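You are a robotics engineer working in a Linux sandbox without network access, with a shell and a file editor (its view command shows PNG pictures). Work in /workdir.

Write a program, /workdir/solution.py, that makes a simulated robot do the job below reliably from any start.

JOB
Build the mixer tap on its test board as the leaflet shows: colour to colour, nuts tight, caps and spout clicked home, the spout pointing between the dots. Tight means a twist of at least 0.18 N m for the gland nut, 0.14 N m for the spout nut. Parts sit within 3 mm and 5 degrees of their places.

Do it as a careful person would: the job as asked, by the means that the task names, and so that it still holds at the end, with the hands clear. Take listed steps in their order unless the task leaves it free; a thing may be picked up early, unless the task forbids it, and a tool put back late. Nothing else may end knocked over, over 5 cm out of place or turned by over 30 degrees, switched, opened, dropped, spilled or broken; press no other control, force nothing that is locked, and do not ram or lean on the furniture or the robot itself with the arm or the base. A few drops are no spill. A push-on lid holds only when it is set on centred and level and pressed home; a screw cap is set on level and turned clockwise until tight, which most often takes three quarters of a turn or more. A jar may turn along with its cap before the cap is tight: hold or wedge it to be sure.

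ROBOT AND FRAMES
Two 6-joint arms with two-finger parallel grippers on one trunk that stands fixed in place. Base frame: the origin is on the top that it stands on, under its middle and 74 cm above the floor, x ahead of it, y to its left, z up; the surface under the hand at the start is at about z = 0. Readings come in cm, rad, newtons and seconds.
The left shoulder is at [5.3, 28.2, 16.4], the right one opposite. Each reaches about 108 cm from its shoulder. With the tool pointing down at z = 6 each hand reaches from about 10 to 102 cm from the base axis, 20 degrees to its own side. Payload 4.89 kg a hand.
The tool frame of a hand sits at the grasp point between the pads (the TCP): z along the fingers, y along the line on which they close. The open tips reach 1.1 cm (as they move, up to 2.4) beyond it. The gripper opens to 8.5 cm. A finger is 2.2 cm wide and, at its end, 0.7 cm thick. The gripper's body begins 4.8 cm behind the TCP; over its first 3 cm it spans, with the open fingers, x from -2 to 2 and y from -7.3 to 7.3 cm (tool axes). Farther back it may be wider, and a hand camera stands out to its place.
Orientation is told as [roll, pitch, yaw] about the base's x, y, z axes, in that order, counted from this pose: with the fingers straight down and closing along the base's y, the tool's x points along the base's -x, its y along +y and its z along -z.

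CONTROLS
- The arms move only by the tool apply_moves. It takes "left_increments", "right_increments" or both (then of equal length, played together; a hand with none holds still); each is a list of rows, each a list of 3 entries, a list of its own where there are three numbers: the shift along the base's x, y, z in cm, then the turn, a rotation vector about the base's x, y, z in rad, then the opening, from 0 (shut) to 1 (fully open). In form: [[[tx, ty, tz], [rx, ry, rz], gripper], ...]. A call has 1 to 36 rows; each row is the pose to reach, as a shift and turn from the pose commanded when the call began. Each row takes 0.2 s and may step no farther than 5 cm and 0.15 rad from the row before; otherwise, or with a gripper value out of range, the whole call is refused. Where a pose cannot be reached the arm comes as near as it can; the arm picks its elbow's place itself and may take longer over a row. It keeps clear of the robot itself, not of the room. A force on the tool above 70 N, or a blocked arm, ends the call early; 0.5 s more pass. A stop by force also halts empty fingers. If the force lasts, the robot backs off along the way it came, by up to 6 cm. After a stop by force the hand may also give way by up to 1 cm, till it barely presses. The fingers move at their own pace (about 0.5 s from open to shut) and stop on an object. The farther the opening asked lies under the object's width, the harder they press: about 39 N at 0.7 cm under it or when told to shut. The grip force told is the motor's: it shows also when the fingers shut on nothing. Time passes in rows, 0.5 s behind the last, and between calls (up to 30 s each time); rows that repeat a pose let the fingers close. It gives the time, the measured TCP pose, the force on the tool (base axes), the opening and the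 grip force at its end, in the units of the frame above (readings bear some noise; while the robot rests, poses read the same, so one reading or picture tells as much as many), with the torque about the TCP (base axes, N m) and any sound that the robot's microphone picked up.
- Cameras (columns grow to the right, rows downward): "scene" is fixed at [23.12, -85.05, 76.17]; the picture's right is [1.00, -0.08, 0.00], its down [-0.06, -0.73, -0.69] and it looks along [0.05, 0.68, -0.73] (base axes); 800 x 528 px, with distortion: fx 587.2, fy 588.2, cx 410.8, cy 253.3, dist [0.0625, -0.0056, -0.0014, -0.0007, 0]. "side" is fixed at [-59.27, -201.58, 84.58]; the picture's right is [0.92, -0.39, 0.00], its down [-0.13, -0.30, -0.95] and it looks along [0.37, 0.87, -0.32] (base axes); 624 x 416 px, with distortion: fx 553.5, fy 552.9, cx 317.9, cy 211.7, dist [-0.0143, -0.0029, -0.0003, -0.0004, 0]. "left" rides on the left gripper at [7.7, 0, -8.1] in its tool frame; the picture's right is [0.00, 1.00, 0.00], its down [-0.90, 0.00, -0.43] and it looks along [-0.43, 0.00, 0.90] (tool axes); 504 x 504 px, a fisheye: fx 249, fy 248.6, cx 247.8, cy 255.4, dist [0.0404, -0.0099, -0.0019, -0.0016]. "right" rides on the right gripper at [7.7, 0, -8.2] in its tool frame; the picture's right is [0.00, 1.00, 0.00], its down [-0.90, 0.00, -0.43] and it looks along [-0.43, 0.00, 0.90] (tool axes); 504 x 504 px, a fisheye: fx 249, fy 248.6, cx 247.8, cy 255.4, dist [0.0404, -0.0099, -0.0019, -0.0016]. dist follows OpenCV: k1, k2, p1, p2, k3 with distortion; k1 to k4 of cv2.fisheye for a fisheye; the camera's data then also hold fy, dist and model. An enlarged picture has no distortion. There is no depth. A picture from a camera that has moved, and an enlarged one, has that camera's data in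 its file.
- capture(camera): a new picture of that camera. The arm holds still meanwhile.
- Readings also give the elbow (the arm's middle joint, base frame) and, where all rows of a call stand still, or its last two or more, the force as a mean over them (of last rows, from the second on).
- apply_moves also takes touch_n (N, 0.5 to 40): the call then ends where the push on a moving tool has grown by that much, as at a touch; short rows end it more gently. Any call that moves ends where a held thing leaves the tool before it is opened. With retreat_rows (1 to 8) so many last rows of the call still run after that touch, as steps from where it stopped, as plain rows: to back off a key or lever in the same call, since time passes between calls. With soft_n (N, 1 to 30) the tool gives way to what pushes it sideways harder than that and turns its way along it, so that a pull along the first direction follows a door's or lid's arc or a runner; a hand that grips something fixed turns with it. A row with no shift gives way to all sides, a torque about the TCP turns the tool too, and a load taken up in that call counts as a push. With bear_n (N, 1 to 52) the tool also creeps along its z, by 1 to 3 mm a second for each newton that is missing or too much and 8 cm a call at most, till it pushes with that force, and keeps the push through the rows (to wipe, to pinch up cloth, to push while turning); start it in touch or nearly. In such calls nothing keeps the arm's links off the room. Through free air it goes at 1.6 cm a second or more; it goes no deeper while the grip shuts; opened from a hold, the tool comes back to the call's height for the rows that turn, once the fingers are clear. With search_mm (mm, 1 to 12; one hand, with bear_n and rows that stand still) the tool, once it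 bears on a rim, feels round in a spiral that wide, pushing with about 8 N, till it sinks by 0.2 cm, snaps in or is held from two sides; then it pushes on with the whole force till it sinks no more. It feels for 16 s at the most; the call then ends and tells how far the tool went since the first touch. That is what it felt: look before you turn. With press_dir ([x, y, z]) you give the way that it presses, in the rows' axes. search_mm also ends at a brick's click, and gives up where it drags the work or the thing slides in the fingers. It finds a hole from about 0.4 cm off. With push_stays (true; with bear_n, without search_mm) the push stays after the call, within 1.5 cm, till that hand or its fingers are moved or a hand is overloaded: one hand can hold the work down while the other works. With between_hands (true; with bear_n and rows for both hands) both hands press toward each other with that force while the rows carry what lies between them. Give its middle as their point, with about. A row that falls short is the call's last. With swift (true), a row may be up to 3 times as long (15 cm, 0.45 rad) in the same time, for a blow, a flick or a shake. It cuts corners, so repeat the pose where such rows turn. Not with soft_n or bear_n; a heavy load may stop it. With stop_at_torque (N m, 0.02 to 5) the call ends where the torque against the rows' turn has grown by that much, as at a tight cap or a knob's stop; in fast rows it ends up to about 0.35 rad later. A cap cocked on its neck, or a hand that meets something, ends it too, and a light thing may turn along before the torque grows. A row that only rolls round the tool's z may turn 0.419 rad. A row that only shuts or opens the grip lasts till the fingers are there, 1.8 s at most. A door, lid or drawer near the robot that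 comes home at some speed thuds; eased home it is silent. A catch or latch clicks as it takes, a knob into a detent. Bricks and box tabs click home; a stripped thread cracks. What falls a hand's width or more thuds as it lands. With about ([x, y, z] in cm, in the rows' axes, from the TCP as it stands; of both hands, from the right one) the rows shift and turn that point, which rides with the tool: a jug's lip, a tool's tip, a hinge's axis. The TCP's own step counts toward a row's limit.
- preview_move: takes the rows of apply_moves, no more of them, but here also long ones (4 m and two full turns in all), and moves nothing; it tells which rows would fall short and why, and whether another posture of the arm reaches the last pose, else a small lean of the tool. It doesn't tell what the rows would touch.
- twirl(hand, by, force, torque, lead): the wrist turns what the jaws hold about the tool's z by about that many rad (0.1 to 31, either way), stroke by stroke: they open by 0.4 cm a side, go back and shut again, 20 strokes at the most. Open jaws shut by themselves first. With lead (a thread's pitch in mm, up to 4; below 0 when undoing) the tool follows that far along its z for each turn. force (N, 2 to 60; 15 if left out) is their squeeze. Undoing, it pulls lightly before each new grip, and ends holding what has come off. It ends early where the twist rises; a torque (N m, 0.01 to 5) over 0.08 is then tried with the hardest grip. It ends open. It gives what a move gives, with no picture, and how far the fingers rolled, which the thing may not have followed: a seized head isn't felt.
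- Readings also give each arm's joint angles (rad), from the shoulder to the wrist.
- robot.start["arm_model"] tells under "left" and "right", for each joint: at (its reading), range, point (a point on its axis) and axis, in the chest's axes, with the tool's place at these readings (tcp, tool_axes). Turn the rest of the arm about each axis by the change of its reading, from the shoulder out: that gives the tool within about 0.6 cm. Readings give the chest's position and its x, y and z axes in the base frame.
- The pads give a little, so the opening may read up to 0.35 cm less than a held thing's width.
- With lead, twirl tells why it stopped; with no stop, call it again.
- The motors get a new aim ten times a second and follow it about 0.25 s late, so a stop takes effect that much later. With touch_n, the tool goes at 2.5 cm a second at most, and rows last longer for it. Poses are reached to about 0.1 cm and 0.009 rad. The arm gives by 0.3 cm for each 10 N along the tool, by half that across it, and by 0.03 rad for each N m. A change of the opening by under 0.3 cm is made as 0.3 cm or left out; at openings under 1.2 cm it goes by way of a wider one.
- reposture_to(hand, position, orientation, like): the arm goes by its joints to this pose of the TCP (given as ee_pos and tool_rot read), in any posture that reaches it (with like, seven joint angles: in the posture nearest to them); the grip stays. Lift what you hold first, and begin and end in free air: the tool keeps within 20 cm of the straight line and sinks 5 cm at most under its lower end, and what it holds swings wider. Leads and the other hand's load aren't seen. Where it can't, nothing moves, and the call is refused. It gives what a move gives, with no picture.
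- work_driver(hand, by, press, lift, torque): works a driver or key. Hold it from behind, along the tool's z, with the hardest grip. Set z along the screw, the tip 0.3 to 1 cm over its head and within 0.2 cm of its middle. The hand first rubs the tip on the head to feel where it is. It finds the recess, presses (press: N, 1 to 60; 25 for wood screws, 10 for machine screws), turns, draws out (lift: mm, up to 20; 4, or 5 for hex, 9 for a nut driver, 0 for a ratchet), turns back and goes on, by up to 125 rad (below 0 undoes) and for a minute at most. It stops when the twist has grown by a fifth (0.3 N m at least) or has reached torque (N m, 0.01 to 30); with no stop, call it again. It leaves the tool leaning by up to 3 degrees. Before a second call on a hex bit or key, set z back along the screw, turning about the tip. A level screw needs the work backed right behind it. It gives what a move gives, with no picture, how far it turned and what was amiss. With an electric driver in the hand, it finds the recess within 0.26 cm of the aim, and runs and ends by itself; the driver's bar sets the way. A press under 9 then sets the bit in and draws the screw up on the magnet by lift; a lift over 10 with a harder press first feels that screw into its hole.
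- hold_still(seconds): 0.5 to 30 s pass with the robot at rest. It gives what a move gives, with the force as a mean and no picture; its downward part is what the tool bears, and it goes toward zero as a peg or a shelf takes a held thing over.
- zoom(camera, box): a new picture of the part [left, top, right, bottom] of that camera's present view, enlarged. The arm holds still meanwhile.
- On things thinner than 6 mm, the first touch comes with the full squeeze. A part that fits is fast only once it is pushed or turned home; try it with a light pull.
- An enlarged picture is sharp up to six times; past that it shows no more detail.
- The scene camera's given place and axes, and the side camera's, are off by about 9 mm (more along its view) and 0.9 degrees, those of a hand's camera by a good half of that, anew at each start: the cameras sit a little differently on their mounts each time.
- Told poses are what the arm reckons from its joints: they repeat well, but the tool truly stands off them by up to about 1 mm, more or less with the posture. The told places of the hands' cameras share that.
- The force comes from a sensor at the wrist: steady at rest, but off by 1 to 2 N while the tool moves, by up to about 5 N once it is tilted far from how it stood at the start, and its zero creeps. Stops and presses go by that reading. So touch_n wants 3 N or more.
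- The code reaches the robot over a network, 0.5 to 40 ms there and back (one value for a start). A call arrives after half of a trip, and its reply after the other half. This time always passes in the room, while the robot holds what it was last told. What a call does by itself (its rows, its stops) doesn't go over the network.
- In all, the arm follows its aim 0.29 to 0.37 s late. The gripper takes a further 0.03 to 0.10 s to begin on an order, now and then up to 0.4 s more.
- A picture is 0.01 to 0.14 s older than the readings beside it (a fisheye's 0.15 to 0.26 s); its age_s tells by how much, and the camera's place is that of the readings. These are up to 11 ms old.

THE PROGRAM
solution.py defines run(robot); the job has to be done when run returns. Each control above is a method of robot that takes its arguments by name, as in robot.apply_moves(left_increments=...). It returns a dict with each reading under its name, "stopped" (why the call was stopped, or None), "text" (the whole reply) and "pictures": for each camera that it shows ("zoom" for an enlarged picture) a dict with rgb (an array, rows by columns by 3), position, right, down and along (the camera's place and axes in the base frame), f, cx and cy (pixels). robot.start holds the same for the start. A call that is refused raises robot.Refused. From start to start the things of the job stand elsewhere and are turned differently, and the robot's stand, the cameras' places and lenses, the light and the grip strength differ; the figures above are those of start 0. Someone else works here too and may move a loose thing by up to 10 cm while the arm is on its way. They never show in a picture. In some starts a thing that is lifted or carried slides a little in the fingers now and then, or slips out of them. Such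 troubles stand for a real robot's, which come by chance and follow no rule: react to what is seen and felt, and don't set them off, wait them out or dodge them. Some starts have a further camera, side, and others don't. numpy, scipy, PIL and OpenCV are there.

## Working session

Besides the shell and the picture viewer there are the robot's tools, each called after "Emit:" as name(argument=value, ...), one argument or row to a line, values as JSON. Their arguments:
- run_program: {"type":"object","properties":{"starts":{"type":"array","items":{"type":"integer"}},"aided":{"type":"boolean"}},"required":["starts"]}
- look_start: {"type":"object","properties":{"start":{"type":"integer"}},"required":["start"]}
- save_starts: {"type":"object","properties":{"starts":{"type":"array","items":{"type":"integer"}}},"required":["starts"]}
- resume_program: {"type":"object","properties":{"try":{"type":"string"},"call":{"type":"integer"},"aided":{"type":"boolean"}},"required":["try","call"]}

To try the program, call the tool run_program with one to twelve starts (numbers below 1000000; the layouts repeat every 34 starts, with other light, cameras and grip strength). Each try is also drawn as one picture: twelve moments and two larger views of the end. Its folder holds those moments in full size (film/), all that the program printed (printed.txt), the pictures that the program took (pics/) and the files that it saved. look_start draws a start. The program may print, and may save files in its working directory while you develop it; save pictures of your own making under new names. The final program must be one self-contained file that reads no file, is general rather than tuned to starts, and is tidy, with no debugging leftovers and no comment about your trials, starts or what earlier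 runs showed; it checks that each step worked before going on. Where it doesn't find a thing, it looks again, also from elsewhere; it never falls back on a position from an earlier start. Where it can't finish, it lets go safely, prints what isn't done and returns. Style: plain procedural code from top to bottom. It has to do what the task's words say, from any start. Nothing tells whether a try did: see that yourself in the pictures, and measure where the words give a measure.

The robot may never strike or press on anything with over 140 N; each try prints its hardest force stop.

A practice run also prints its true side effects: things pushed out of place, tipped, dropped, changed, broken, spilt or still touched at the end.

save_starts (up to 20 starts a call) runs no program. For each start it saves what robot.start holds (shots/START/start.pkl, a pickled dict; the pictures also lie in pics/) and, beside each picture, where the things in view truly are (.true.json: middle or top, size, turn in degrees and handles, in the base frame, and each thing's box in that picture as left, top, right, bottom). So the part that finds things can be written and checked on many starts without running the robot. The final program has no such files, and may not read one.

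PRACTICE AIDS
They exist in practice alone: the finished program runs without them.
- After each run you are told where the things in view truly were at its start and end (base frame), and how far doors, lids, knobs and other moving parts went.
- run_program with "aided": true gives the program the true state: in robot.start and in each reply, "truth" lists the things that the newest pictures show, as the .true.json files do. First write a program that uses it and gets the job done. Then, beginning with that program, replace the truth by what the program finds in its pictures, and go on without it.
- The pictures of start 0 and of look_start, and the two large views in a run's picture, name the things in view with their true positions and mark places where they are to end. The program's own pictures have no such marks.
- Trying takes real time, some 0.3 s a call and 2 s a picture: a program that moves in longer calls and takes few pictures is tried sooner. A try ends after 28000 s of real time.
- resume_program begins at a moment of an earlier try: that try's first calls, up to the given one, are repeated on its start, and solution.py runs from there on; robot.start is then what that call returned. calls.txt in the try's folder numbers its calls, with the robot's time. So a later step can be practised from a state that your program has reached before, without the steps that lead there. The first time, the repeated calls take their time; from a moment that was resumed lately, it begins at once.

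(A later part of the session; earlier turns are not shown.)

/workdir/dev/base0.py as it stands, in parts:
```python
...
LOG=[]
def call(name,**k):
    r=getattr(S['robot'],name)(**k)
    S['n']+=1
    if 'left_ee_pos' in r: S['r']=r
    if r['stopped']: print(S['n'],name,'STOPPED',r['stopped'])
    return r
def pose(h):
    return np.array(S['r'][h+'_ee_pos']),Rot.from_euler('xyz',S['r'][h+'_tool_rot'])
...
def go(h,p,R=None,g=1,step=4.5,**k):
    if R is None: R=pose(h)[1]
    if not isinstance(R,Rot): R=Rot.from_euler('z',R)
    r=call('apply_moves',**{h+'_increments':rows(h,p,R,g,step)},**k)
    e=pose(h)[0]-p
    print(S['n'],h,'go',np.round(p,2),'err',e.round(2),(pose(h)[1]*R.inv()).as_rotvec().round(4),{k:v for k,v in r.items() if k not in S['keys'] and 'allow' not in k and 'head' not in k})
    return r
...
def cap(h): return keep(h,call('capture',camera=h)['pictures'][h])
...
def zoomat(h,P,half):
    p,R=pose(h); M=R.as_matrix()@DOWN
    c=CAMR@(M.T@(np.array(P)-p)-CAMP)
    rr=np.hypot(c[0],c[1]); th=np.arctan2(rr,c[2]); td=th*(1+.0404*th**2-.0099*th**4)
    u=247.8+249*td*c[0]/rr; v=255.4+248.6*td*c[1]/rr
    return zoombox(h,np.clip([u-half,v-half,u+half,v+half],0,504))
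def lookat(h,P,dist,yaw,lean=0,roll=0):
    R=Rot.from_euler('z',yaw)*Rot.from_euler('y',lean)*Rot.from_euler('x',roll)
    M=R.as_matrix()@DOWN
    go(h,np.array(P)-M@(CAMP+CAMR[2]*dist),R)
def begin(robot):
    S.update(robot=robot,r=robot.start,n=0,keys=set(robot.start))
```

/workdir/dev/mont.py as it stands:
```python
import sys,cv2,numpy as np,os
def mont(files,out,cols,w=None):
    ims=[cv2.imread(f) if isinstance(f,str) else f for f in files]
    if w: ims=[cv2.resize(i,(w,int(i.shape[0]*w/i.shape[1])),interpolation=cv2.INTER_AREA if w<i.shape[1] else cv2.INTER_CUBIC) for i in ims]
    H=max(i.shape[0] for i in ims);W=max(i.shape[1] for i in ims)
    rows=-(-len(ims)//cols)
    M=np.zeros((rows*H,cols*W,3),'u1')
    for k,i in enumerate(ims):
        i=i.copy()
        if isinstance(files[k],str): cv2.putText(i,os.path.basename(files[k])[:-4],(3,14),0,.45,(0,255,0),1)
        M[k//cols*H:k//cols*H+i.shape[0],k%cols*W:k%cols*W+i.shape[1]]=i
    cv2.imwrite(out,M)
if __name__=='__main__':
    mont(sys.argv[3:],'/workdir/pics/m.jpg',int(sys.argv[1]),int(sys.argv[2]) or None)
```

```bash
cd /workdir; head -60 runs/004*/printed.txt | cut -c1-400; ls runs/004*; ls runs/004*/pics | grep png | tr '\n' ' '; python dev/mont.py 4 0 $(ls runs/004*/pics/*zoom.png | tail -20)
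```

```text
1 left go [45 45 40] err [-0.03  0.   -0.03] [-0.002 -0.002  0.002] {}
2 right go [ 45 -15  35] err [-0.06 -0.06 -0.04] [-0.002 -0.002 -0.   ] {}
{'position': array([ 37.18, -15.06,  43.1 ]), 'right': array([-2.e-04,  1.e+00, -9.e-04]), 'down': array([9.019e-01, 6.000e-04, 4.319e-01]), 'along': array([ 4.319e-01, -7.000e-04, -9.019e-01]), 'f': 117.5, 'cx': 251.8, 'cy': 251.8, 'age_s': 0.161}
{'position': array([ 37.18, -15.06,  43.1 ]), 'right': array([-3.e-04,  1.e+00, -6.e-04]), 'down': array([9.020e-01, 5.000e-04, 4.317e-01]), 'along': array([ 4.317e-01, -4.000e-04, -9.020e-01]), 'f': 313.1, 'cx': 242.5, 'cy': 259.3, 'age_s': 0.167}
{'position': array([ 37.19, -15.07,  43.11]), 'right': array([-3.e-04,  1.e+00, -4.e-04]), 'down': array([9.021e-01, 4.000e-04, 4.315e-01]), 'along': array([ 4.315e-01, -2.000e-04, -9.021e-01]), 'f': 209.0, 'cx': 448.0, 'cy': 448.0, 'age_s': 0.164}
{'position': array([ 37.19, -15.07,  43.11]), 'right': array([-3.e-04,  1.e+00, -2.e-04]), 'down': array([9.022e-01, 4.000e-04, 4.313e-01]), 'along': array([ 0.4313, -0.    , -0.9022]), 'f': 330.5, 'cx': 708.5, 'cy': 708.5, 'age_s': 0.171}
8 right go [23.88  0.   20.91] err [-0.02 -0.    0.  ] [-0.004 -0.001 -0.   ] {}
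12 right go [26.46  0.   15.49] err [-0.03  0.03  0.01] [0.    0.002 0.   ] {}
16 right go [27.23 -1.82 15.49] err [0.06 0.02 0.01] [ 0.0028  0.0029 -0.001 ] {}
20 right go [29.07 -2.54 15.49] err [-0.04  0.    0.05] [ 0.0021 -0.0019  0.006 ] {}
24 right go [30.87 -1.72 15.49] err [ 0.01 -0.04 -0.08] [-0.0013 -0.0015  0.002 ] {}
28 right go [29.84  1.31 15.64] err [-0.    0.02  0.06] [-0.0059  0.0038  0.    ] {}
32 right go [27.23  1.82 15.49] err [ 0.    0.07 -0.05] [ 0.0035 -0.0008 -0.001 ] {}
36 right go [29.07  2.54 15.49] err [ 0.06 -0.03  0.02] [-0.0039  0.0041 -0.006 ] {}
40 right go [19.16  0.   15.43] err [-0.02  0.01  0.  ] [-0.0018 -0.001  -0.0028] {}
44 right go [31.91  0.   15.42] err [ 0.02 -0.08  0.04] [0.0046 0.001  0.0001] {}
48 right go [25.6  -5.96 16.09] err [ 0.    0.07 -0.01] [-0.004  0.002  0.   ] {}
52 right go [25.6   5.96 16.09] err [-0.02  0.03  0.01] [ 0.002 -0.002  0.002] {}
56 right go [19.57  0.   29.93] err [ 0.   -0.04  0.02] [ 0.004 -0.004  0.002] {}
60 right go [19.59 -0.02 16.  ] err [ 0.02 -0.03  0.01] [-0.002  0.002 -0.   ] {}
61 right go [17.7 -0.1 16. ] err [0.   0.01 0.03] [ 0.0007 -0.0007  0.    ] {}
62 right go [17.7 -0.1  5.6] err [-0.05  0.03  0.01] [ 0.     0.    -0.004] {}
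wall rose
64 right go [17.65 -0.07 16.  ] err [ 0.06 -0.03  0.06] [ 0.0035 -0.0007  0.    ] {}
65 right go [ 36.6 -35.4  16. ] err [-0.05  0.03 -0.08] [ 0.0021  0.005  -0.002 ] {}
66 right go [ 36.6 -35.4  11. ] err [-0.04 -0.03  0.01] [-0.0008  0.0035  0.007 ] {}
red cartridge
68 right go [ 36.56 -35.43  16.  ] err [-0.01 -0.01 -0.02] [-0.0007 -0.0021  0.    ] {}
69 right go [ 44.2 -16.9  16. ] err [ 0.05  0.05 -0.01] [-0.0099 -0.003  -0.002 ] {}
70 right go [ 44.2 -16.9   5.8] err [-0.03 -0.01  0.02] [ 0.0071  0.0001 -0.002 ] {}
cross lever
72 right go [ 44.17 -16.91  16.  ] err [ 0.02 -0.02  0.03] [ 0.0007 -0.0021 -0.    ] {}
73 right go [ 19.1 -14.7  16. ] err [ 0.   -0.06 -0.01] [-0.0014 -0.0014 -0.002 ] {}
74 right go [ 19.1 -14.7   5.6] err [0.01 0.03 0.01] [-0.0015  0.0042 -0.002 ] {}
wall rose
76 right go [ 19.11 -14.67  16.  ] err [ 0.02  0.03 -0.05] [ 0.0029 -0.0028 -0.001 ] {}
77 right go [ 27.1 -19.   16. ] err [ 0.   -0.04 -0.01] [0.002 0.005 0.006] {}
78 right go [ 27.1 -19.    4.8] err [ 0.   -0.01  0.05] [-0.0042 -0.0015 -0.002 ] {}
union seal
80 right go [ 27.1  -19.01  16.  ] err [-0.08  0.07  0.01] [ 0.0029 -0.0028 -0.    ] {}
81 right go [ 49.6 -30.8  16. ] err [ 0.06 -0.12 -0.09] [-0.0014  0.0014 -0.001 ] {}
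82 right go [ 49.6 -30.8   5.8] err [0.01 0.11 0.07] [-0.0014 -0.0014 -0.002 ] {}
cross lever
84 right go [ 49.61 -30.69  16.  ] err [-0.08 -0.03  0.03] [-0.0014 -0.0014  0.    ] {}
85 right go [40.4 -0.1 16. ] err [ 0.07  0.03 -0.03] [-0.0015  0.0042  0.006 ] {}
86 right go [40.4 -0.1  7.2] err [0.02 0.01 0.  ] [ 0.0014 -0.0014 -0.003 ] {}
spout bush
88 right go [40.42 -0.09 16.  ] err [ 0.   -0.05  0.02] [0.0028 0.0014 0.001 ] {}
89 right go [ 37.  -51.5  16. ] err [-0.07  0.05 -0.04] [ 0.0014 -0.0014 -0.001 ] {}
90 right go [ 37.  -51.5   4.8] err [ 0.05 -0.02  0.05] [-0.0014  0.0014  0.    ] {}
spout ring
92 right go [ 37.05 -51.52  16.  ] err [-0.07  0.   -0.05] [-0.0021 -0.0022 -0.001 ] {}
93 right go [41.  -5.5 16. ] err [ 0.03 -0.03 -0.01] [-0.0078  0.0006 -0.001 ] {}
94 right go [41.  -5.5  6. ] err [0.03 0.01 0.04] [ 0.005  -0.0006  0.008 ] {}
spout nut
96 right go [41.03 -5.49 16.  ] err [ 0.01 -0.02 -0.03] [ 0.0007 -0.0007 -0.    ] {}
97 right go [ 45 -35  35] err [-0.02  0.    0.04] [ 0.009 -0.004 -0.003] {}
98 left go [45 25 40] err [-0.05 -0.06  0.1 ] [0.004 0.    0.002] {}
100 left go [35 25 25] err [ 0.06  0.08 -0.03] [ 0.002 -0.005 -0.004] {}
104 left go [35 25 18] err [-0.09  0.02 -0.06] [-0.001  0.002  0.002] {}
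calls.txt
film
film.png
log.pkl
pics
printed.txt
solution.py
000_left.png 000_right.png 000_scene.png 000_side.png 003_right.png 004_zoom.png 005_zoom.png 006_zoom.png 007_zoom.png 011_right.png 012_zoom.png 015_right.png 016_zoom.png 020_right.png 021_zoom.png 024_right.png 025_zoom.png 029_right.png 030_zoom.png 033_right.png 035_zoom.png 038_right.png 039_zoom.png 043_right.png 044_zoom.png 048_right.png 049_zoom.png 052_right.png 053_zoom.png 057_right.png 058_zoom.png 061_right.png 062_zoom.png 066_right.png 067_zoom.png 071_zoom.png 076_zoom.png 081_zoom.png 086_zoom.png 090_zoom.png 095_zoom.png 100_zoom.png 105_zoom.png 110_zoom.png 115_left.png 117_left.png 118_zoom.png 119_zoom.png 125_zoom.png 130_zoom.png 135_zoom.png 139_zoom.png 144_zoom.png 148_zoom.png 152_left.png 155_left.png 158_left.png 162_left.png 
```

View /workdir/pics/m.jpg

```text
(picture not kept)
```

```bash
cd /workdir && cat > dev/vis0.py <<'E'
import pickle,glob,json,numpy as np,cv2
from scipy.spatial.transform import Rotation as Rot
from scipy.optimize import least_squares
np.set_printoptions(suppress=True,precision=3,linewidth=200)
def load(run):
    d=glob.glob(f'/workdir/runs/{run}*')[0]
    L=pickle.load(open(d+'/log.pkl','rb'))
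    F=[f for f in sorted(glob.glob(d+'/pics/*.png')) if '/000_' not in f]
    assert len(F)==len(L),(len(F),len(L))
    for l,f in zip(L,F): l['pic']['rgb']=cv2.imread(f)[...,::-1].copy(); l['file']=f; l['id']=int(f.split('/')[-1].split('_')[0])
    return L
def frame(p,cal):
    A=np.array([p['right'],p['down'],p['along']]).T
    return p['position']+A@cal[:3], A@Rot.from_rotvec(cal[3:6]).as_matrix()
def proj(p,P,cal):
    o,A=frame(p,cal); c=(np.asarray(P)-o)@A
    x=c[...,:2]/c[...,2:]
    if len(cal)>6: x=x*(1+cal[6])
    if p.get('model')=='fisheye':
        r=np.linalg.norm(x,axis=-1,keepdims=True); t=np.arctan(r); D=p['dist']
        x=x/r*t*(1+D[0]*t**2+D[1]*t**4+D[2]*t**6+D[3]*t**8)
    return x*[p['f'],p.get('fy',p['f'])]+[p['cx'],p['cy']]
def ortho(p,c,half,res,cal):
    g=np.arange(-round(half/res),round(half/res)+1)*res
    X,Y=np.meshgrid(g,g)
    uv=proj(p,np.stack([X+c[0],Y+c[1],0*X+c[2]],-1),cal).astype('f4')
    return cv2.remap(p['rgb'],uv[...,0],uv[...,1],cv2.INTER_LINEAR),X+c[0],Y+c[1]
E
cat > dev/cal0.py <<'E'
from vis0 import *
L=load('004')
DOWN=np.diag([-1.,1,-1])
for l in L[:14]:
    r=l['r'];h=l['hand'];M=Rot.from_euler('xyz',r[h+'_tool_rot']).as_matrix()@DOWN
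    print(l['id'],M.T@(l['pic']['position']-r[h+'_ee_pos']),(M.T@l['pic']['along']).round(4).tolist(),(M.T@l['pic']['right']).round(4).tolist())
V=[l for l in L if 11<=l['id']<=67]
def dots(p,cal,z):
    im,X,Y=ortho(p,[27,0,z],12,.03,cal); f=im.astype('f4')+1
    out=[]
    for w in (f[...,0]/f[...,1],f[...,2]/f[...,0]):
        n,lab,st,ce=cv2.connectedComponentsWithStats((w>2).astype('u1'))
        k=[i for i in range(1,n) if 1<st[i,4]*.0009<3]
        if not k: out.append(None);continue
        m=lab==k[0]; big=cv2.dilate(m.astype('u1'),np.ones((13,13)))>0; ring=(cv2.dilate(m.astype('u1'),np.ones((21,21)))>0)&~big
        g=f[...,1]; a=np.clip((np.median(g[ring])-g)/(np.median(g[ring])-np.median(g[m])),0,1); a=np.clip((a-.3)/.4,0,1)*big
        out.append((proj(p,[(a*X).sum()/a.sum(),(a*Y).sum()/a.sum(),z],cal),np.sqrt(a.sum()*.0009/np.pi)))
    return out
for kind in('zoom','right'):
  for nf in (6,7):
    cal=np.zeros(nf); P=np.array([26,7.5,1.5,26,-7.5,1.5])
    for it in range(2):
        obs=[(l,k,d[0],d[1]) for l in V if kind in l['file'] for k,d in enumerate(dots(l['pic'],cal,P[2])) if d]
        def res(x): return np.array([proj(l['pic'],x[nf+3*k:nf+3+3*k],x[:nf])-uv for l,k,uv,_ in obs]).ravel()
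        s=least_squares(res,np.r_[cal,P],loss='soft_l1',f_scale=.5); cal,P=s.x[:nf],s.x[nf:]
    print(kind,cal.round(4).tolist(),P,np.linalg.norm(P[:3]-P[3:]),np.median([o[3] for o in obs]),np.sqrt(np.diag(np.linalg.inv(s.jac.T@s.jac)))*s.fun.std())
    print(s.fun.reshape(-1,2).T.round(1),obs[0][0]['pic']['f'])
E
cd dev; python cal0.py; cat ../runs/004*/calls.txt | head -30
```

```text
3 [ 7.754 -0.006 -8.156] [-0.4304, 0.0009, 0.9027] [0.0002, 1.0, -0.0009]
4 [ 7.744 -0.016 -8.155] [-0.4301, 0.0011, 0.9028] [0.0002, 1.0, -0.0011]
5 [ 7.744 -0.016 -8.155] [-0.4299, 0.0014, 0.9029] [0.0003, 1.0, -0.0014]
6 [ 7.734 -0.026 -8.165] [-0.4297, 0.0016, 0.903] [0.0003, 1.0, -0.0016]
7 [ 7.734 -0.026 -8.165] [-0.4295, 0.0018, 0.9031] [0.0003, 1.0, -0.0018]
11 [ 7.78  0.   -8.13] [-0.4308, 0.0007, 0.9025] [0.0002, 1.0, -0.0006]
12 [ 7.78  0.   -8.13] [-0.4308, 0.0007, 0.9025] [0.0002, 1.0, -0.0006]
15 [ 7.77  0.01 -8.13] [-0.4306, 0.0008, 0.9025] [0.0004, 1.0, -0.0007]
16 [ 7.77  0.01 -8.13] [-0.4306, 0.0008, 0.9025] [0.0004, 1.0, -0.0007]
20 [ 7.772  0.01  -8.14 ] [-0.4311, -0.0005, 0.9023] [-0.0009, 1.0, -0.0]
21 [ 7.772  0.01  -8.14 ] [-0.4311, -0.0005, 0.9023] [-0.0009, 1.0, -0.0]
24 [ 7.747  0.012 -8.096] [-0.43, -0.0, 0.9029] [-0.0005, 1.0, -0.0003]
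25 [ 7.747  0.012 -8.096] [-0.43, -0.0, 0.9029] [-0.0005, 1.0, -0.0003]
29 [ 7.764  0.008 -8.12 ] [-0.4303, 0.0, 0.9028] [-0.0007, 1.0, -0.0004]
zoom [-0.0189, -0.0855, 0.0053, -0.0052, -0.0011, -0.0061] [27.013  7.504  1.842 27.017 -7.474  1.83 ] 14.97780417753112 0.88957405 [0.013 0.014 0.063 0.001 0.001 0.002 0.019 0.019 0.01  0.019 0.019 0.009]
[[ 0.   0.  -0.4 -0.2  0.2  0.   0.2  0.3 -0.4 -0.2 -0.1  0.1 -0.   0.2  0.1  0.1 -0.1 -0.1 -0.5  0.2  0.1  0.1  0.1 -0.   0.1]
 [-0.2 -0.2  0.1  0.1  0.2  0.1  0.   0.1 -0.  -0.1  0.  -0.  -0.1 -0.   0.  -0.  -0.  -0.1  0.1 -0.2 -0.2  0.1  0.1  0.2  0.1]] 502.1
zoom [-0.0191, -0.0859, 0.0025, -0.0052, -0.0011, -0.0058, -0.0032] [27.009  7.527  1.846 27.007 -7.497  1.832] 15.023908099614738 0.89206934 [0.013 0.014 0.063 0.001 0.001 0.003 0.004 0.02  0.035 0.011 0.022 0.034 0.01 ]
[[ 0.   0.  -0.4 -0.2  0.2  0.   0.3  0.3 -0.4 -0.2 -0.1  0.1  0.   0.1  0.1  0.1 -0.1 -0.1 -0.5  0.1  0.   0.2  0.1 -0.   0.1]
 [-0.2 -0.2  0.1  0.1  0.2  0.  -0.   0.1  0.  -0.2  0.  -0.  -0.1 -0.  -0.   0.   0.  -0.1  0.1 -0.2 -0.2  0.1  0.1  0.2  0.1]] 502.1
right [-0.0048, -0.0908, -0.0001, -0.0073, 0.0002, -0.0091] [26.998  7.501  1.82  27.041 -7.488  1.833] 14.989784674913643 0.8690951 [0.019 0.018 0.088 0.001 0.001 0.004 0.026 0.027 0.015 0.027 0.027 0.014]
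[[ 0.1  0.1 -0.2 -0.1  0.  -0.   0.2 -0.2 -0.1 -0.   0.1  0.   0.1 -0.1  0.  -0.1  0.  -0.2  0.  -0.1  0.   0.1  0.   0.1]
 [-0.1 -0.1  0.1  0.1  0.  -0.1  0.1  0.1 -0.1  0.   0.1 -0.  -0.1  0.1  0.  -0.1 -0.4  0.1 -0.1  0.   0.   0.1  0.1  0. ]] 249.0
right [-0.0056, -0.0888, 0.0054, -0.0072, 0.0002, -0.0092, 0.0039] [27.005  7.473  1.818 27.05  -7.46   1.831] 14.93278761147979 0.8665596 [0.018 0.017 0.084 0.001 0.001 0.003 0.005 0.027 0.047 0.015 0.029 0.046 0.013]
[[ 0.1  0.1 -0.2 -0.1  0.  -0.   0.2 -0.2 -0.  -0.   0.1  0.   0.1 -0.1  0.  -0.1  0.  -0.2  0.  -0.   0.   0.1  0.   0.1]
 [-0.1 -0.1  0.1  0.1  0.  -0.1  0.1  0.  -0.1  0.   0.1 -0.  -0.1  0.1  0.  -0.1 -0.3  0.1 -0.1  0.   0.   0.1  0.1  0. ]] 249.0
1 2.1 s apply_moves
2 3.7 s apply_moves
3 3.8 s capture
4 3.8 s zoom
5 3.8 s zoom
6 3.9 s zoom
7 3.9 s zoom
8 6.0 s apply_moves
9 7.0 s hold_still
10 7.0 s capture
11 7.1 s zoom
12 8.2 s apply_moves
13 9.2 s hold_still
14 9.2 s capture
15 9.2 s zoom
16 11.1 s apply_moves
17 12.2 s hold_still
18 12.2 s capture
19 12.2 s zoom
20 14.1 s apply_moves
21 15.1 s hold_still
22 15.1 s capture
23 15.2 s zoom
24 17.1 s apply_moves
25 18.1 s hold_still
26 18.1 s capture
27 18.1 s zoom
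28 21.0 s apply_moves
29 22.1 s hold_still
30 22.1 s capture
```

```bash
cd /workdir && cat dev/base0.py > solution.py; cat >> solution.py <<'E'
def still(): call('hold_still',seconds=.5)
def run(robot):
    begin(robot)
    T=robot.start['truth']
    go('left',[45,45,40],0)
    B=[28,0,2]
    def cal(h):
        for d,yaw,lean,roll in [(40,0,0,0),(22,0,0,0),(22,1.6,0,0),(22,-1.6,0,0),(24,0,0,.4),(24,0,0,-.4),(24,0,-.5,0),(24,0,.6,0)]:
            lookat(h,B,d,yaw,lean,roll); still(); zoomat(h,B,110); LOG[-1]['tag']='cal'
    h='right'
    go(h,[45,-15,35],0)
    cal(h)
    P={'rose':[19.1,-14.7,.8],'seal':[27.1,-19,.4],'cart':[36.6,-35.4,3.5],'ring':[37,-51.5,.4],'lever':[44.2,-16.9,.9],'snut':[41,-5.5,1.1],'bush':[40.4,-.1,1.6],'cover':[49.2,7.5,1],'gnut':[34.9,14.5,.7],'cap':[47.6,26.2,.6],'union':[31.5,-7.5,4.2]}
    for n,c in P.items():
        go(h,[*pose(h)[0][:2],14])
        go(h,[c[0],c[1],14],-1.4)
        for yaw in(-1.4,1.7):
            go(h,[c[0],c[1],2*c[2]+4],yaw); still()
            zoomat(h,c,55); LOG[-1]['tag']=n
    go(h,[31,-7.5,20],0)
    lookat(h,[31.5,-7.5,4.2],22,0,-.7); still(); zoomat(h,[31.5,-7.5,4.2],42); LOG[-1]['tag']='union'
    go(h,[31,0,30],0); still(); zoomat(h,[66,0,11],150); LOG[-1]['tag']='leaf'; cap(h)
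    go(h,[31,0,30],Rot.from_euler('y',-.6)); still(); zoomat(h,[66,0,11],170); LOG[-1]['tag']='leaf'
    go(h,[45,-35,30],Rot.from_euler('yz',[-.6,1])); still(); zoomat(h,[66,0,11],170); LOG[-1]['tag']='leaf'
    go(h,[35,-10,30],Rot.from_euler('yz',[-.7,2.8])); still(); zoomat(h,[0,0,15],130); LOG[-1]['tag']='mast'; zoomat(h,[12,17.5,3],70); LOG[-1]['tag']='body'
    go(h,[40,12,18],Rot.from_euler('yz',[-.9,1.57])); still(); zoomat(h,[41,46,12],90); LOG[-1]['tag']='spout'
    go('left',[40,30,40],0,0)
    go(h,[40,-5,40],Rot.from_euler('yz',[-1.2,1.57])); still(); zoomat(h,[40,30,52],110); LOG[-1]['tag']='hand'
    go('left',[40,30,40],1.57,0); still(); zoomat(h,[40,30,52],110); LOG[-1]['tag']='hand'
    for g in (0,.15,.25,.35,.45,.55,.65,.75,.85,1):
        go('left',[40,30,40],1.57,g); still(); zoomat(h,[40,30,42],45); LOG[-1]['tag']='jaw'
    go(h,[45,-35,35],0)
    h='left'
    go(h,[35,10,35],0)
    cal(h)
    go(h,[25,15,25],0)
    for yaw in(-1.4,1.0,0):
        go(h,[13,17,17],yaw); still();zoomat(h,[12,17.5,3],110); LOG[-1]['tag']='body'
    go(h,[30,30,35],Rot.from_euler('yz',[-.3,.9])); still(); zoomat(h,[41,46,12],90); LOG[-1]['tag']='spout'
    go(h,[40,46,42],Rot.from_euler('yz',[.44,0])); still(); zoomat(h,[41,46,12],90); LOG[-1]['tag']='spout'
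    cap(h)
E
```

```text
(no output)
```

Emit:
run_program(
  starts=[0],
  aided=true,
)

```text
start 0: the program ran to its end; ended at 293 s after 215 calls; force stops 0; side effects: none; picture: runs/005_start0/film.png
truly, at the start (base frame, cm): mixer body middle [12.0, 17.5, 3.1], turned -33.0 degrees; wall rose middle [17.7, -0.1, 0.8], turned -94.0 degrees; union seal middle [14.7, -34.5, 0.4], turned 27.0 degrees; red cartridge middle [36.6, -35.4, 3.5], turned -131.0 degrees; valve cover middle [53.6, 35.4, 1.0], turned 21.0 degrees; cross lever middle [44.2, -16.9, 0.9], turned -37.0 degrees; wall rose middle [19.1, -14.7, 0.8], turned -113.0 degrees; union seal middle [27.1, -19.0, 0.4], turned 171.0 degrees; blue cartridge middle [20.5, -36.6, 3.5], turned 2.0 degrees; valve cover middle [49.2, 7.5, 1.0], turned -40.0 degrees; cross lever middle [49.6, -30.8, 0.9], turned 83.0 degrees; spout bush middle [40.4, -0.1, 1.6], turned -106.0 degrees; spout ring middle [37.0, -51.5, 0.4], turned 130.0 degrees; gland nut middle [34.9, 14.5, 0.7], turned -84.0 degrees; red index cap middle [47.6, 26.2, 0.6], turned 12.0 degrees; gland nut middle [39.6, 32.3, 0.7], turned 68.0 degrees
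truly, at the end (base frame, cm): mixer body middle [12.0, 17.5, 3.1], turned -33.0 degrees; wall rose middle [17.7, -0.1, 0.8], turned -94.0 degrees; union seal middle [14.7, -34.5, 0.4], turned 27.0 degrees; red cartridge middle [36.6, -35.4, 3.5], turned -131.0 degrees; valve cover middle [53.6, 35.4, 1.0], turned 21.0 degrees; cross lever middle [44.2, -16.9, 0.9], turned -37.0 degrees; wall rose middle [19.1, -14.7, 0.8], turned -113.0 degrees; union seal middle [27.1, -19.0, 0.4], turned 171.0 degrees; blue cartridge middle [20.5, -36.6, 3.5], turned 2.0 degrees; valve cover middle [49.2, 7.5, 1.0], turned -40.0 degrees; cross lever middle [49.6, -30.8, 0.9], turned 83.0 degrees; spout bush middle [40.4, -0.1, 1.6], turned -106.0 degrees; spout ring middle [37.0, -51.5, 0.4], turned 130.0 degrees; gland nut middle [34.9, 14.5, 0.7], turned -84.0 degrees; red index cap middle [47.6, 26.2, 0.6], turned 12.0 degrees; gland nut middle [39.6, 32.3, 0.7], turned 68.0 degrees
 right go [ 35 -10  30] err [-0.06  0.06 -0.02] [-0.0024 -0.0045 -0.0004] {}
133 right go [40 12 18] err [ 0.03 -0.05  0.08] [ 0.002   0.0012 -0.0014] {}
136 left go [40 30 40] err [ 0.    0.05 -0.03] [0.002 0.    0.002] {}
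137 right go [40 -5 40] err [-0.02  0.05 -0.04] [-0.001  -0.0007  0.0011] {}
140 left go [40 30 40] err [0.02 0.02 0.  ] [-0.002  0.    -0.003] {}
143 left go [40 30 40] err [0.02 0.02 0.  ] [-0.002  0.    -0.004] {}
146 left go [40 30 40] err [ 0.02  0.02 -0.01] [-0.002 -0.     0.005] {}
149 left go [40 30 40] err [-0.07 -0.08  0.  ] [ 0.006 -0.    -0.005] {}
152 left go [40 30 40] err [0.04 0.03 0.  ] [0.005 0.    0.004] {}
155 left go [40 30 40] err [-0.06  0.05  0.01] [-0.003 -0.     0.004] {}
158 left go [40 30 40] err [ 0.03 -0.08  0.01] [-0.004  0.    -0.005] {}
161 left go [40 30 40] err [ 0.04  0.02 -0.01] [-0.004  0.    -0.005] {}
164 left go [40 30 40] err [-0.05  0.03  0.  ] [0.005 0.    0.004] {}
167 left go [40 30 40] err [ 0.05 -0.07 -0.01] [0.005 0.    0.004] {}
170 left go [40 30 40] err [-0.05  0.03 -0.03] [-0.002  0.    -0.004] {}
173 right go [ 45 -35  35] err [ 0.05 -0.08 -0.04] [ 0.005 -0.003 -0.002] {}
174 left go [35 10 35] err [ 0.   -0.05  0.1 ] [-0.     0.004  0.002] {}
175 left go [18.57  0.   29.93] err [ 0.01  0.07 -0.07] [-0.001 -0.004  0.003] {}
178 left go [26.32  0.   13.69] err [-0.03  0.01  0.04] [ 0.002 -0.002 -0.005] {}
181 left go [28.05 -1.68 13.69] err [ 0.03 -0.06  0.02] [0.004  0.0011 0.001 ] {}
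184 left go [28.05  1.68 13.69] err [ 0.13 -2.54  0.05] [-3.3000e-03  1.6000e-03 -2.4312e+00] {'left hand out of reach, approached as far as the arm can': 'row 6 (row 6: joint 6 at its end (1 is at the shoulder); short by 0.2 cm and 0.157 rad)'}
187 left go [25.46 -5.25 14.43] err [ 0.07  0.05 -0.01] [ 0.001  0.005 -0.   ] {}
190 left go [25.46  5.25 14.43] err [-0.05 -0.03  0.02] [0.    0.    0.002] {}
193 left go [19.3   0.   12.62] err [-0.06  0.03 -0.03] [ 0.    -0.003  0.002] {}
196 left go [33.52  0.   14.57] err [ 0.08 -0.01  0.03] [-0.0041 -0.002  -0.0022] {}
199 left go [25 15 25] err [-0.02  0.03 -0.06] [-0.004  0.003  0.   ] {}
200 left go [13 17 17] err [-0.02  0.    0.  ] [-0.0016 -0.0084 -0.002 ] {}
203 left go [13 17 17] err [-0.04  0.   -0.02] [ 0.0042 -0.0027  0.002 ] {}
206 left go [13 17 17] err [-0.01 -0.01  0.05] [-0.003  0.005 -0.002] {}
209 left go [30 30 35] err [0.04 0.01 0.04] [-0.0007  0.0055 -0.0018] {}
212 left go [40 46 42] err [0.04 0.02 0.02] [ 0.0018 -0.002   0.0041] {}
```

```bash
cd /workdir/dev; python -c "
from vis0 import *
from mont import mont
L=load('005')
print([(l['id'],l.get('tag')) for l in L])
mont([l['file'] for l in L if l.get('tag') in('union','leaf','mast','body','spout','hand')],'/workdir/pics/m.jpg',4)
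mont([l['file'] for l in L if l.get('tag') in('jaw',)],'/workdir/pics/m2.jpg',5,400)
"
```

```text
[(6, 'cal'), (9, 'cal'), (13, 'cal'), (17, 'cal'), (20, 'cal'), (23, 'cal'), (27, 'cal'), (30, 'cal'), (36, 'rose'), (40, 'rose'), (46, 'seal'), (50, 'seal'), (56, 'cart'), (60, 'cart'), (66, 'ring'), (70, 'ring'), (76, 'lever'), (80, 'lever'), (86, 'snut'), (90, 'snut'), (96, 'bush'), (100, 'bush'), (106, 'cover'), (110, 'cover'), (116, 'gnut'), (120, 'gnut'), (126, 'cap'), (129, 'cap'), (135, 'union'), (138, 'union'), (143, 'union'), (146, 'leaf'), (147, None), (150, 'leaf'), (154, 'leaf'), (157, 'mast'), (158, 'body'), (161, 'spout'), (166, 'hand'), (169, 'hand'), (172, 'jaw'), (176, 'jaw'), (179, 'jaw'), (182, 'jaw'), (185, 'jaw'), (188, 'jaw'), (192, 'jaw'), (195, 'jaw'), (198, 'jaw'), (201, 'jaw'), (207, 'cal'), (210, 'cal'), (213, 'cal'), (216, 'cal'), (220, 'cal'), (223, 'cal'), (226, 'cal'), (229, 'cal'), (234, 'body'), (237, 'body'), (240, 'body'), (243, 'spout'), (247, 'spout'), (248, None)]
```

View /workdir/pics/m.jpg

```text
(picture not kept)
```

View /workdir/pics/m2.jpg

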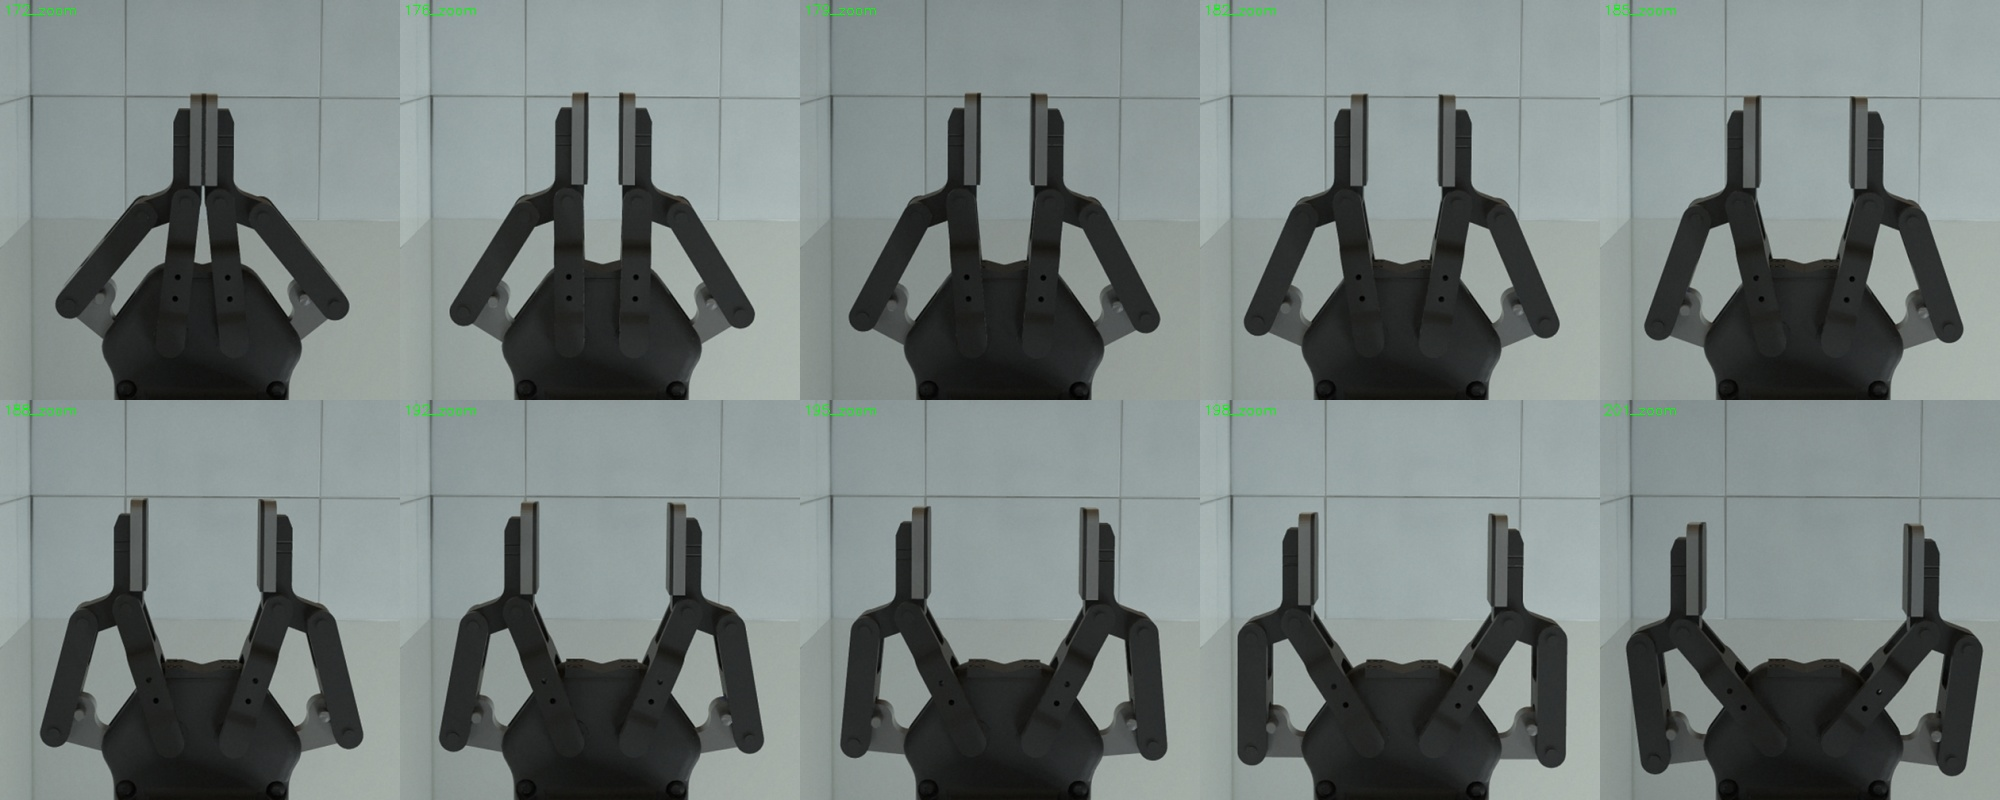

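```bash
cd /workdir/dev && cat >> vis0.py <<'E'
def dots(p,cal,z):
    im,X,Y=ortho(p,[27,0,z],12,.03,cal); f=im.astype('f4')+1
    out=[]
    for w in (f[...,0]/f[...,1]/2.4,f[...,2]/f[...,0]/1.6):
        n,lab,st,ce=cv2.connectedComponentsWithStats((w>1).astype('u1'))
        k=[i for i in range(1,n) if 1<st[i,4]*.0009<3 and abs(ce[i,0]-400)<30]
        if not k: out.append(None);continue
        m=lab==k[0]; big=cv2.dilate(m.astype('u1'),np.ones((13,13)))>0; ring=(cv2.dilate(m.astype('u1'),np.ones((21,21)))>0)&~big
        g=f[...,1]; a=np.clip((np.median(g[ring])-g)/(np.median(g[ring])-np.median(g[m])),0,1); a=np.clip((a-.3)/.4,0,1)*big
        out.append((proj(p,[(a*X).sum()/a.sum(),(a*Y).sum()/a.sum(),z],cal),np.sqrt(a.sum()*.0009/np.pi)))
    return out
def calib(V):
    nf=6;cal=np.zeros(nf); P=np.array([27,7.5,1.8,27,-7.5,1.8])
    for it in range(2):
        obs=[(l,k,d[0],d[1]) for l in V for k,d in enumerate(dots(l['pic'],cal,P[2])) if d]
        def res(x): return np.array([proj(l['pic'],x[nf+3*k:nf+3+3*k],x[:nf])-uv for l,k,uv,_ in obs]).ravel()
        s=least_squares(res,np.r_[cal,P],loss='soft_l1',f_scale=.5); cal,P=s.x[:nf],s.x[nf:]
    print(len(obs),cal.round(4).tolist(),P,np.linalg.norm(P[:3]-P[3:]),s.fun.std())
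    return cal
def ray(p,uv,cal):
    o,A=frame(p,cal); d=A@[(uv[0]-p['cx'])/p['f'],(uv[1]-p['cy'])/p['f'],1]; return o,d/np.linalg.norm(d)
def tri(*rays):
    M=sum(np.eye(3)-np.outer(d,d) for o,d in rays); b=sum((np.eye(3)-np.outer(d,d))@o for o,d in rays); return np.linalg.solve(M,b)
def plane(p,cal,o,u,v,ur,vr,res,grid=1):
    a=np.arange(ur[0],ur[1],res);b=np.arange(vr[1],vr[0],-res);A,B=np.meshgrid(a,b)
    uv=proj(p,np.array(o)+A[...,None]*np.array(u)+B[...,None]*np.array(v),cal).astype('f4')
    im=cv2.remap(p['rgb'][...,::-1],uv[...,0],uv[...,1],cv2.INTER_CUBIC); ov=im.copy()
    for x in np.arange(np.ceil(ur[0]),ur[1],grid):
        k=round((x-ur[0])/res); ov[:,min(k,ov.shape[1]-1)]=(0,255,0); cv2.putText(im,f'{x:g}',(k+1,10),0,.35,(0,0,255))
    for y in np.arange(np.ceil(vr[0]),vr[1],grid):
        k=round((vr[1]-y)/res); ov[min(k,ov.shape[0]-1)]=(0,255,0); cv2.putText(im,f'{y:g}',(0,k-1),0,.35,(0,0,255))
    return cv2.addWeighted(im,.75,ov,.25,0)
E
cat > meas.py <<'E'
from vis0 import *
from mont import mont
from scipy.optimize import minimize
from scipy.ndimage import map_coordinates,maximum_filter
L=load('005'); I={l['id']:l['pic'] for l in L}
C={h:calib([l for l in L if l.get('tag')=='cal' and l['hand']==h]) for h in('right','left')}
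pickle.dump(C,open('cal5.pkl','wb'))
P={'rose':[19.1,-14.7,.8],'seal':[27.1,-19,.4],'cart':[36.6,-35.4,3.5],'ring':[37,-51.5,.4],'lever':[44.2,-16.9,.9],'snut':[40.9,-5.5,1.1],'bush':[40.4,-.1,1.6],'cover':[49.2,7.5,1],'gnut':[34.9,14.5,.7],'cap':[47.6,26.2,.6],'union':[31.5,-7.5,3.2],'body':[12,17.5,3.1],'bodyend':[18.29,13.42,3.1]}
def grads(p):
    f=cv2.GaussianBlur(p['rgb'].astype('f4'),(0,0),.8)
    return np.dstack([cv2.Sobel(f,-1,1,0)/8,cv2.Sobel(f,-1,0,1)/8])
a=np.linspace(0,2*np.pi,72,endpoint=False)
def smap(V,c,rs,zs,red=True):
    R,Z,A=np.meshgrid(rs,zs,a,indexing='ij'); out=[]
    for l in V:
        p=l['pic'];cal=C[l['hand']]
        if 'g' not in p: p['g']=grads(p)
        uv=proj(p,np.stack([c[0]+R*np.cos(A),c[1]+R*np.sin(A),Z],-1),cal)
        t=np.roll(uv,1,2)-np.roll(uv,-1,2); t/=np.linalg.norm(t,axis=-1,keepdims=True)
        u=uv.reshape(-1,72,2).astype('f4')
        g=np.concatenate([cv2.remap(p['g'][...,k:k+3].copy(),u[...,0].copy(),u[...,1].copy(),1) for k in(0,3)],-1).reshape(*R.shape,6)
        gn=np.linalg.norm(g[...,:3]*t[...,1:]-g[...,3:]*t[...,:1],axis=-1);gt=np.linalg.norm(g[...,:3]*t[...,:1]+g[...,3:]*t[...,1:],axis=-1)
        out.append((np.maximum(gn-2*gt,0)/(gn+8)).mean(-1))
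    return np.mean(out,0)
ims=[]
for n,c in P.items():
    V=[l for l in L if l.get('tag')==n[:4 if 'body' in n else 9] and l['id']!=158]
    h=2*c[2]
    rs=np.arange(.3,3,.03);zs=np.arange(h-.45,h+.3,.05)
    best=max(((smap(V,[c[0]+dx,c[1]+dy],rs,zs).max(),c[0]+dx,c[1]+dy) for dx in np.arange(-.3,.31,.06) for dy in np.arange(-.3,.31,.06)))
    m=smap(V,best[1:],rs,zs);i,j=np.unravel_index(m.argmax(),m.shape)
    x0=np.array([*best[1:],rs[i],zs[j]])
    s=minimize(lambda x:-smap(V,x,[x[2]],[x[3]]).item(),x0,method='Nelder-Mead',options=dict(initial_simplex=np.vstack([x0,x0+.03*np.eye(4)])))
    rs=np.arange(.2,3,.0125*2);zs=np.arange(-.2,h+.3,.03)
    m=smap(V,s.x,rs,zs)
    pk=np.argwhere((m==maximum_filter(m,5))&(m>.12)); pk=sorted(pk,key=lambda k:-m[tuple(k)])[:10]
    print(n,s.x,' '.join(f'(r{rs[i]:.2f} z{zs[j]:.2f} {m[i,j]:.2f})' for i,j in pk))
E
python meas.py
cat > m2.py <<'E'
from vis0 import *
from mont import mont
L=load('005'); I={l['id']:l['pic'] for l in L}; C=pickle.load(open('cal5.pkl','rb')); R=C['right'];Lc=C['left']
k=2016/1932
def px(x,y): return ((x*k)%504,(y*k)%504)
st=tri(ray(I[161],px(310.5,1076),R),ray(I[243],px(1235,1560),Lc),ray(I[247],px(1669,1613),Lc));print('stand',st)
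print('leaf',tri(ray(I[150],px(127,633),R),ray(I[154],px(693,577),R)),tri(ray(I[150],px(330,633),R),ray(I[154],px(777,670),R)),tri(ray(I[150],px(333,783),R),ray(I[154],px(742,765),R)))
a=plane(I[161],R,[st[0],st[1],0],[1,0,0],[0,0,1],(-4,16),(-1,25),.03)
b=plane(I[166],R,[40,30,40],[-1,0,0],[0,0,1],(-9,18),(-4,32),.042)
c=plane(I[169],R,[40,30,40],[-1,0,0],[0,0,1],(-9,18),(-4,32),.042)
cv2.imwrite('../pics/m.jpg',np.hstack([a[:850],b[:850],c[:850]]))
E
python m2.py
```

```text
10 [0.1162, -0.179, -0.6102, -0.0058, -0.0076, 0.0066] [26.488  7.251  3.064 26.895 -7.733  1.639] 15.056468753280102 0.15988785719507148
15 [0.0275, 0.0574, -0.2085, 0.0068, 0.0097, 0.0084] [27.081  7.477  1.797 27.019 -7.513  1.751] 14.989936050270444 0.1523548321603244
rose [ 19.126 -14.873   1.334   1.683] (r1.32 z1.69 0.47) (r1.85 z1.69 0.35) (r2.87 z1.06 0.32) (r1.47 z1.45 0.20) (r1.32 z0.28 0.17) (r1.55 z1.84 0.17) (r2.90 z0.28 0.16) (r2.70 z0.58 0.16) (r2.87 z0.19 0.16) (r2.67 z1.00 0.15)
seal [ 27.077 -19.044   1.242   0.734] (r1.25 z0.73 0.47) (r0.77 z0.67 0.30) (r1.25 z-0.02 0.30) (r0.85 z0.79 0.28) (r1.47 z0.40 0.25) (r1.00 z1.09 0.25) (r0.82 z-0.05 0.22) (r0.60 z0.31 0.21) (r1.02 z0.31 0.15) (r1.10 z0.43 0.14)
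cart [ 36.614 -35.376   0.333   6.975] (r0.32 z6.97 0.50) (r0.42 z6.88 0.44) (r0.72 z4.15 0.37) (r1.12 z2.71 0.36) (r0.65 z4.27 0.36) (r1.07 z2.89 0.27) (r1.12 z-0.20 0.21) (r1.25 z0.19 0.15) (r0.50 z3.67 0.14) (r0.72 z2.77 0.14)
ring [ 36.937 -51.502   1.63    0.711] (r1.62 z0.70 0.52) (r1.30 z0.67 0.49) (r1.35 z0.79 0.40) (r1.45 z0.97 0.33) (r1.67 z0.13 0.31) (r1.30 z0.04 0.30) (r1.47 z0.40 0.30) (r1.82 z0.43 0.29) (r1.55 z0.52 0.28) (r1.12 z0.31 0.26)
lever [ 44.176 -16.873   0.488   1.63 ] (r0.50 z1.63 0.59) (r1.10 z1.75 0.47) (r0.55 z1.75 0.46) (r0.82 z1.12 0.22) (r1.17 z-0.02 0.21) (r0.90 z1.24 0.19) (r1.35 z0.37 0.14) (r0.72 z0.94 0.14) (r0.35 z0.25 0.13)
snut [41.261 -5.827  0.855  1.865] (r1.02 z1.60 0.29) (r0.85 z1.87 0.24) (r1.00 z2.11 0.24) (r2.05 z1.72 0.23) (r1.15 z1.87 0.21) (r2.07 z2.14 0.18) (r0.92 z1.36 0.18) (r2.17 z1.99 0.18) (r2.25 z1.48 0.15) (r1.10 z2.29 0.14)
bush [40.42  -0.097  0.979  3.042] (r0.97 z3.04 0.57) (r1.22 z3.13 0.47) (r1.10 z2.86 0.40) (r1.10 z3.31 0.36) (r1.17 z2.98 0.34) (r0.72 z3.43 0.17) (r1.22 z-0.17 0.17) (r1.27 z-0.05 0.16) (r0.20 z1.21 0.15)
cover [49.219  7.462  0.798  1.975] (r0.80 z1.96 0.68) (r1.35 z1.96 0.52) (r2.37 z0.94 0.43) (r0.82 z0.97 0.33) (r0.52 z1.48 0.26) (r1.12 z1.51 0.21) (r2.37 z-0.05 0.19) (r2.35 z-0.17 0.18) (r2.07 z0.16 0.16) (r2.52 z0.34 0.16)
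gnut [34.912 14.53   0.817  1.246] (r0.82 z1.24 0.54) (r0.87 z1.39 0.45) (r1.95 z1.36 0.44) (r0.70 z1.03 0.36) (r0.80 z0.85 0.28) (r0.72 z1.60 0.14) (r0.52 z1.27 0.14) (r1.47 z0.28 0.13) (r1.35 z0.01 0.13)
cap [47.644 26.238  0.989  0.867] (r1.00 z0.88 0.48) (r0.77 z1.09 0.27) (r0.97 z-0.08 0.22) (r1.25 z0.49 0.19) (r1.00 z0.52 0.15)
union [31.538 -7.49   0.532  6.311] (r0.52 z6.31 0.51) (r0.55 z6.07 0.38) (r1.30 z4.69 0.33) (r1.20 z4.96 0.32) (r1.30 z4.81 0.30) (r0.72 z6.04 0.28) (r0.40 z6.01 0.26) (r0.67 z5.92 0.25) (r1.15 z4.75 0.22) (r1.35 z1.69 0.22)
body [12.081 17.507  1.286  5.979] (r1.27 z5.98 0.47) (r1.50 z6.16 0.46) (r1.32 z6.16 0.45) (r1.40 z6.40 0.42) (r1.62 z5.77 0.39) (r1.85 z5.44 0.38) (r1.90 z5.23 0.36) (r1.60 z5.59 0.36) (r1.20 z5.65 0.35) (r1.75 z5.02 0.32)
bodyend [18.365 13.393  1.174  6.005] (r1.17 z6.01 0.55) (r1.30 z6.31 0.40) (r1.87 z5.47 0.39) (r1.92 z5.29 0.39) (r1.42 z6.13 0.38) (r1.50 z5.50 0.36) (r1.52 z4.81 0.33) (r1.00 z5.68 0.33) (r1.57 z5.71 0.29) (r1.45 z4.63 0.28)
stand [36.057 44.586  3.016]
leaf [ 56.365 -24.298   0.282] [56.132 17.949  0.606] [70.506 18.213 27.153]
```

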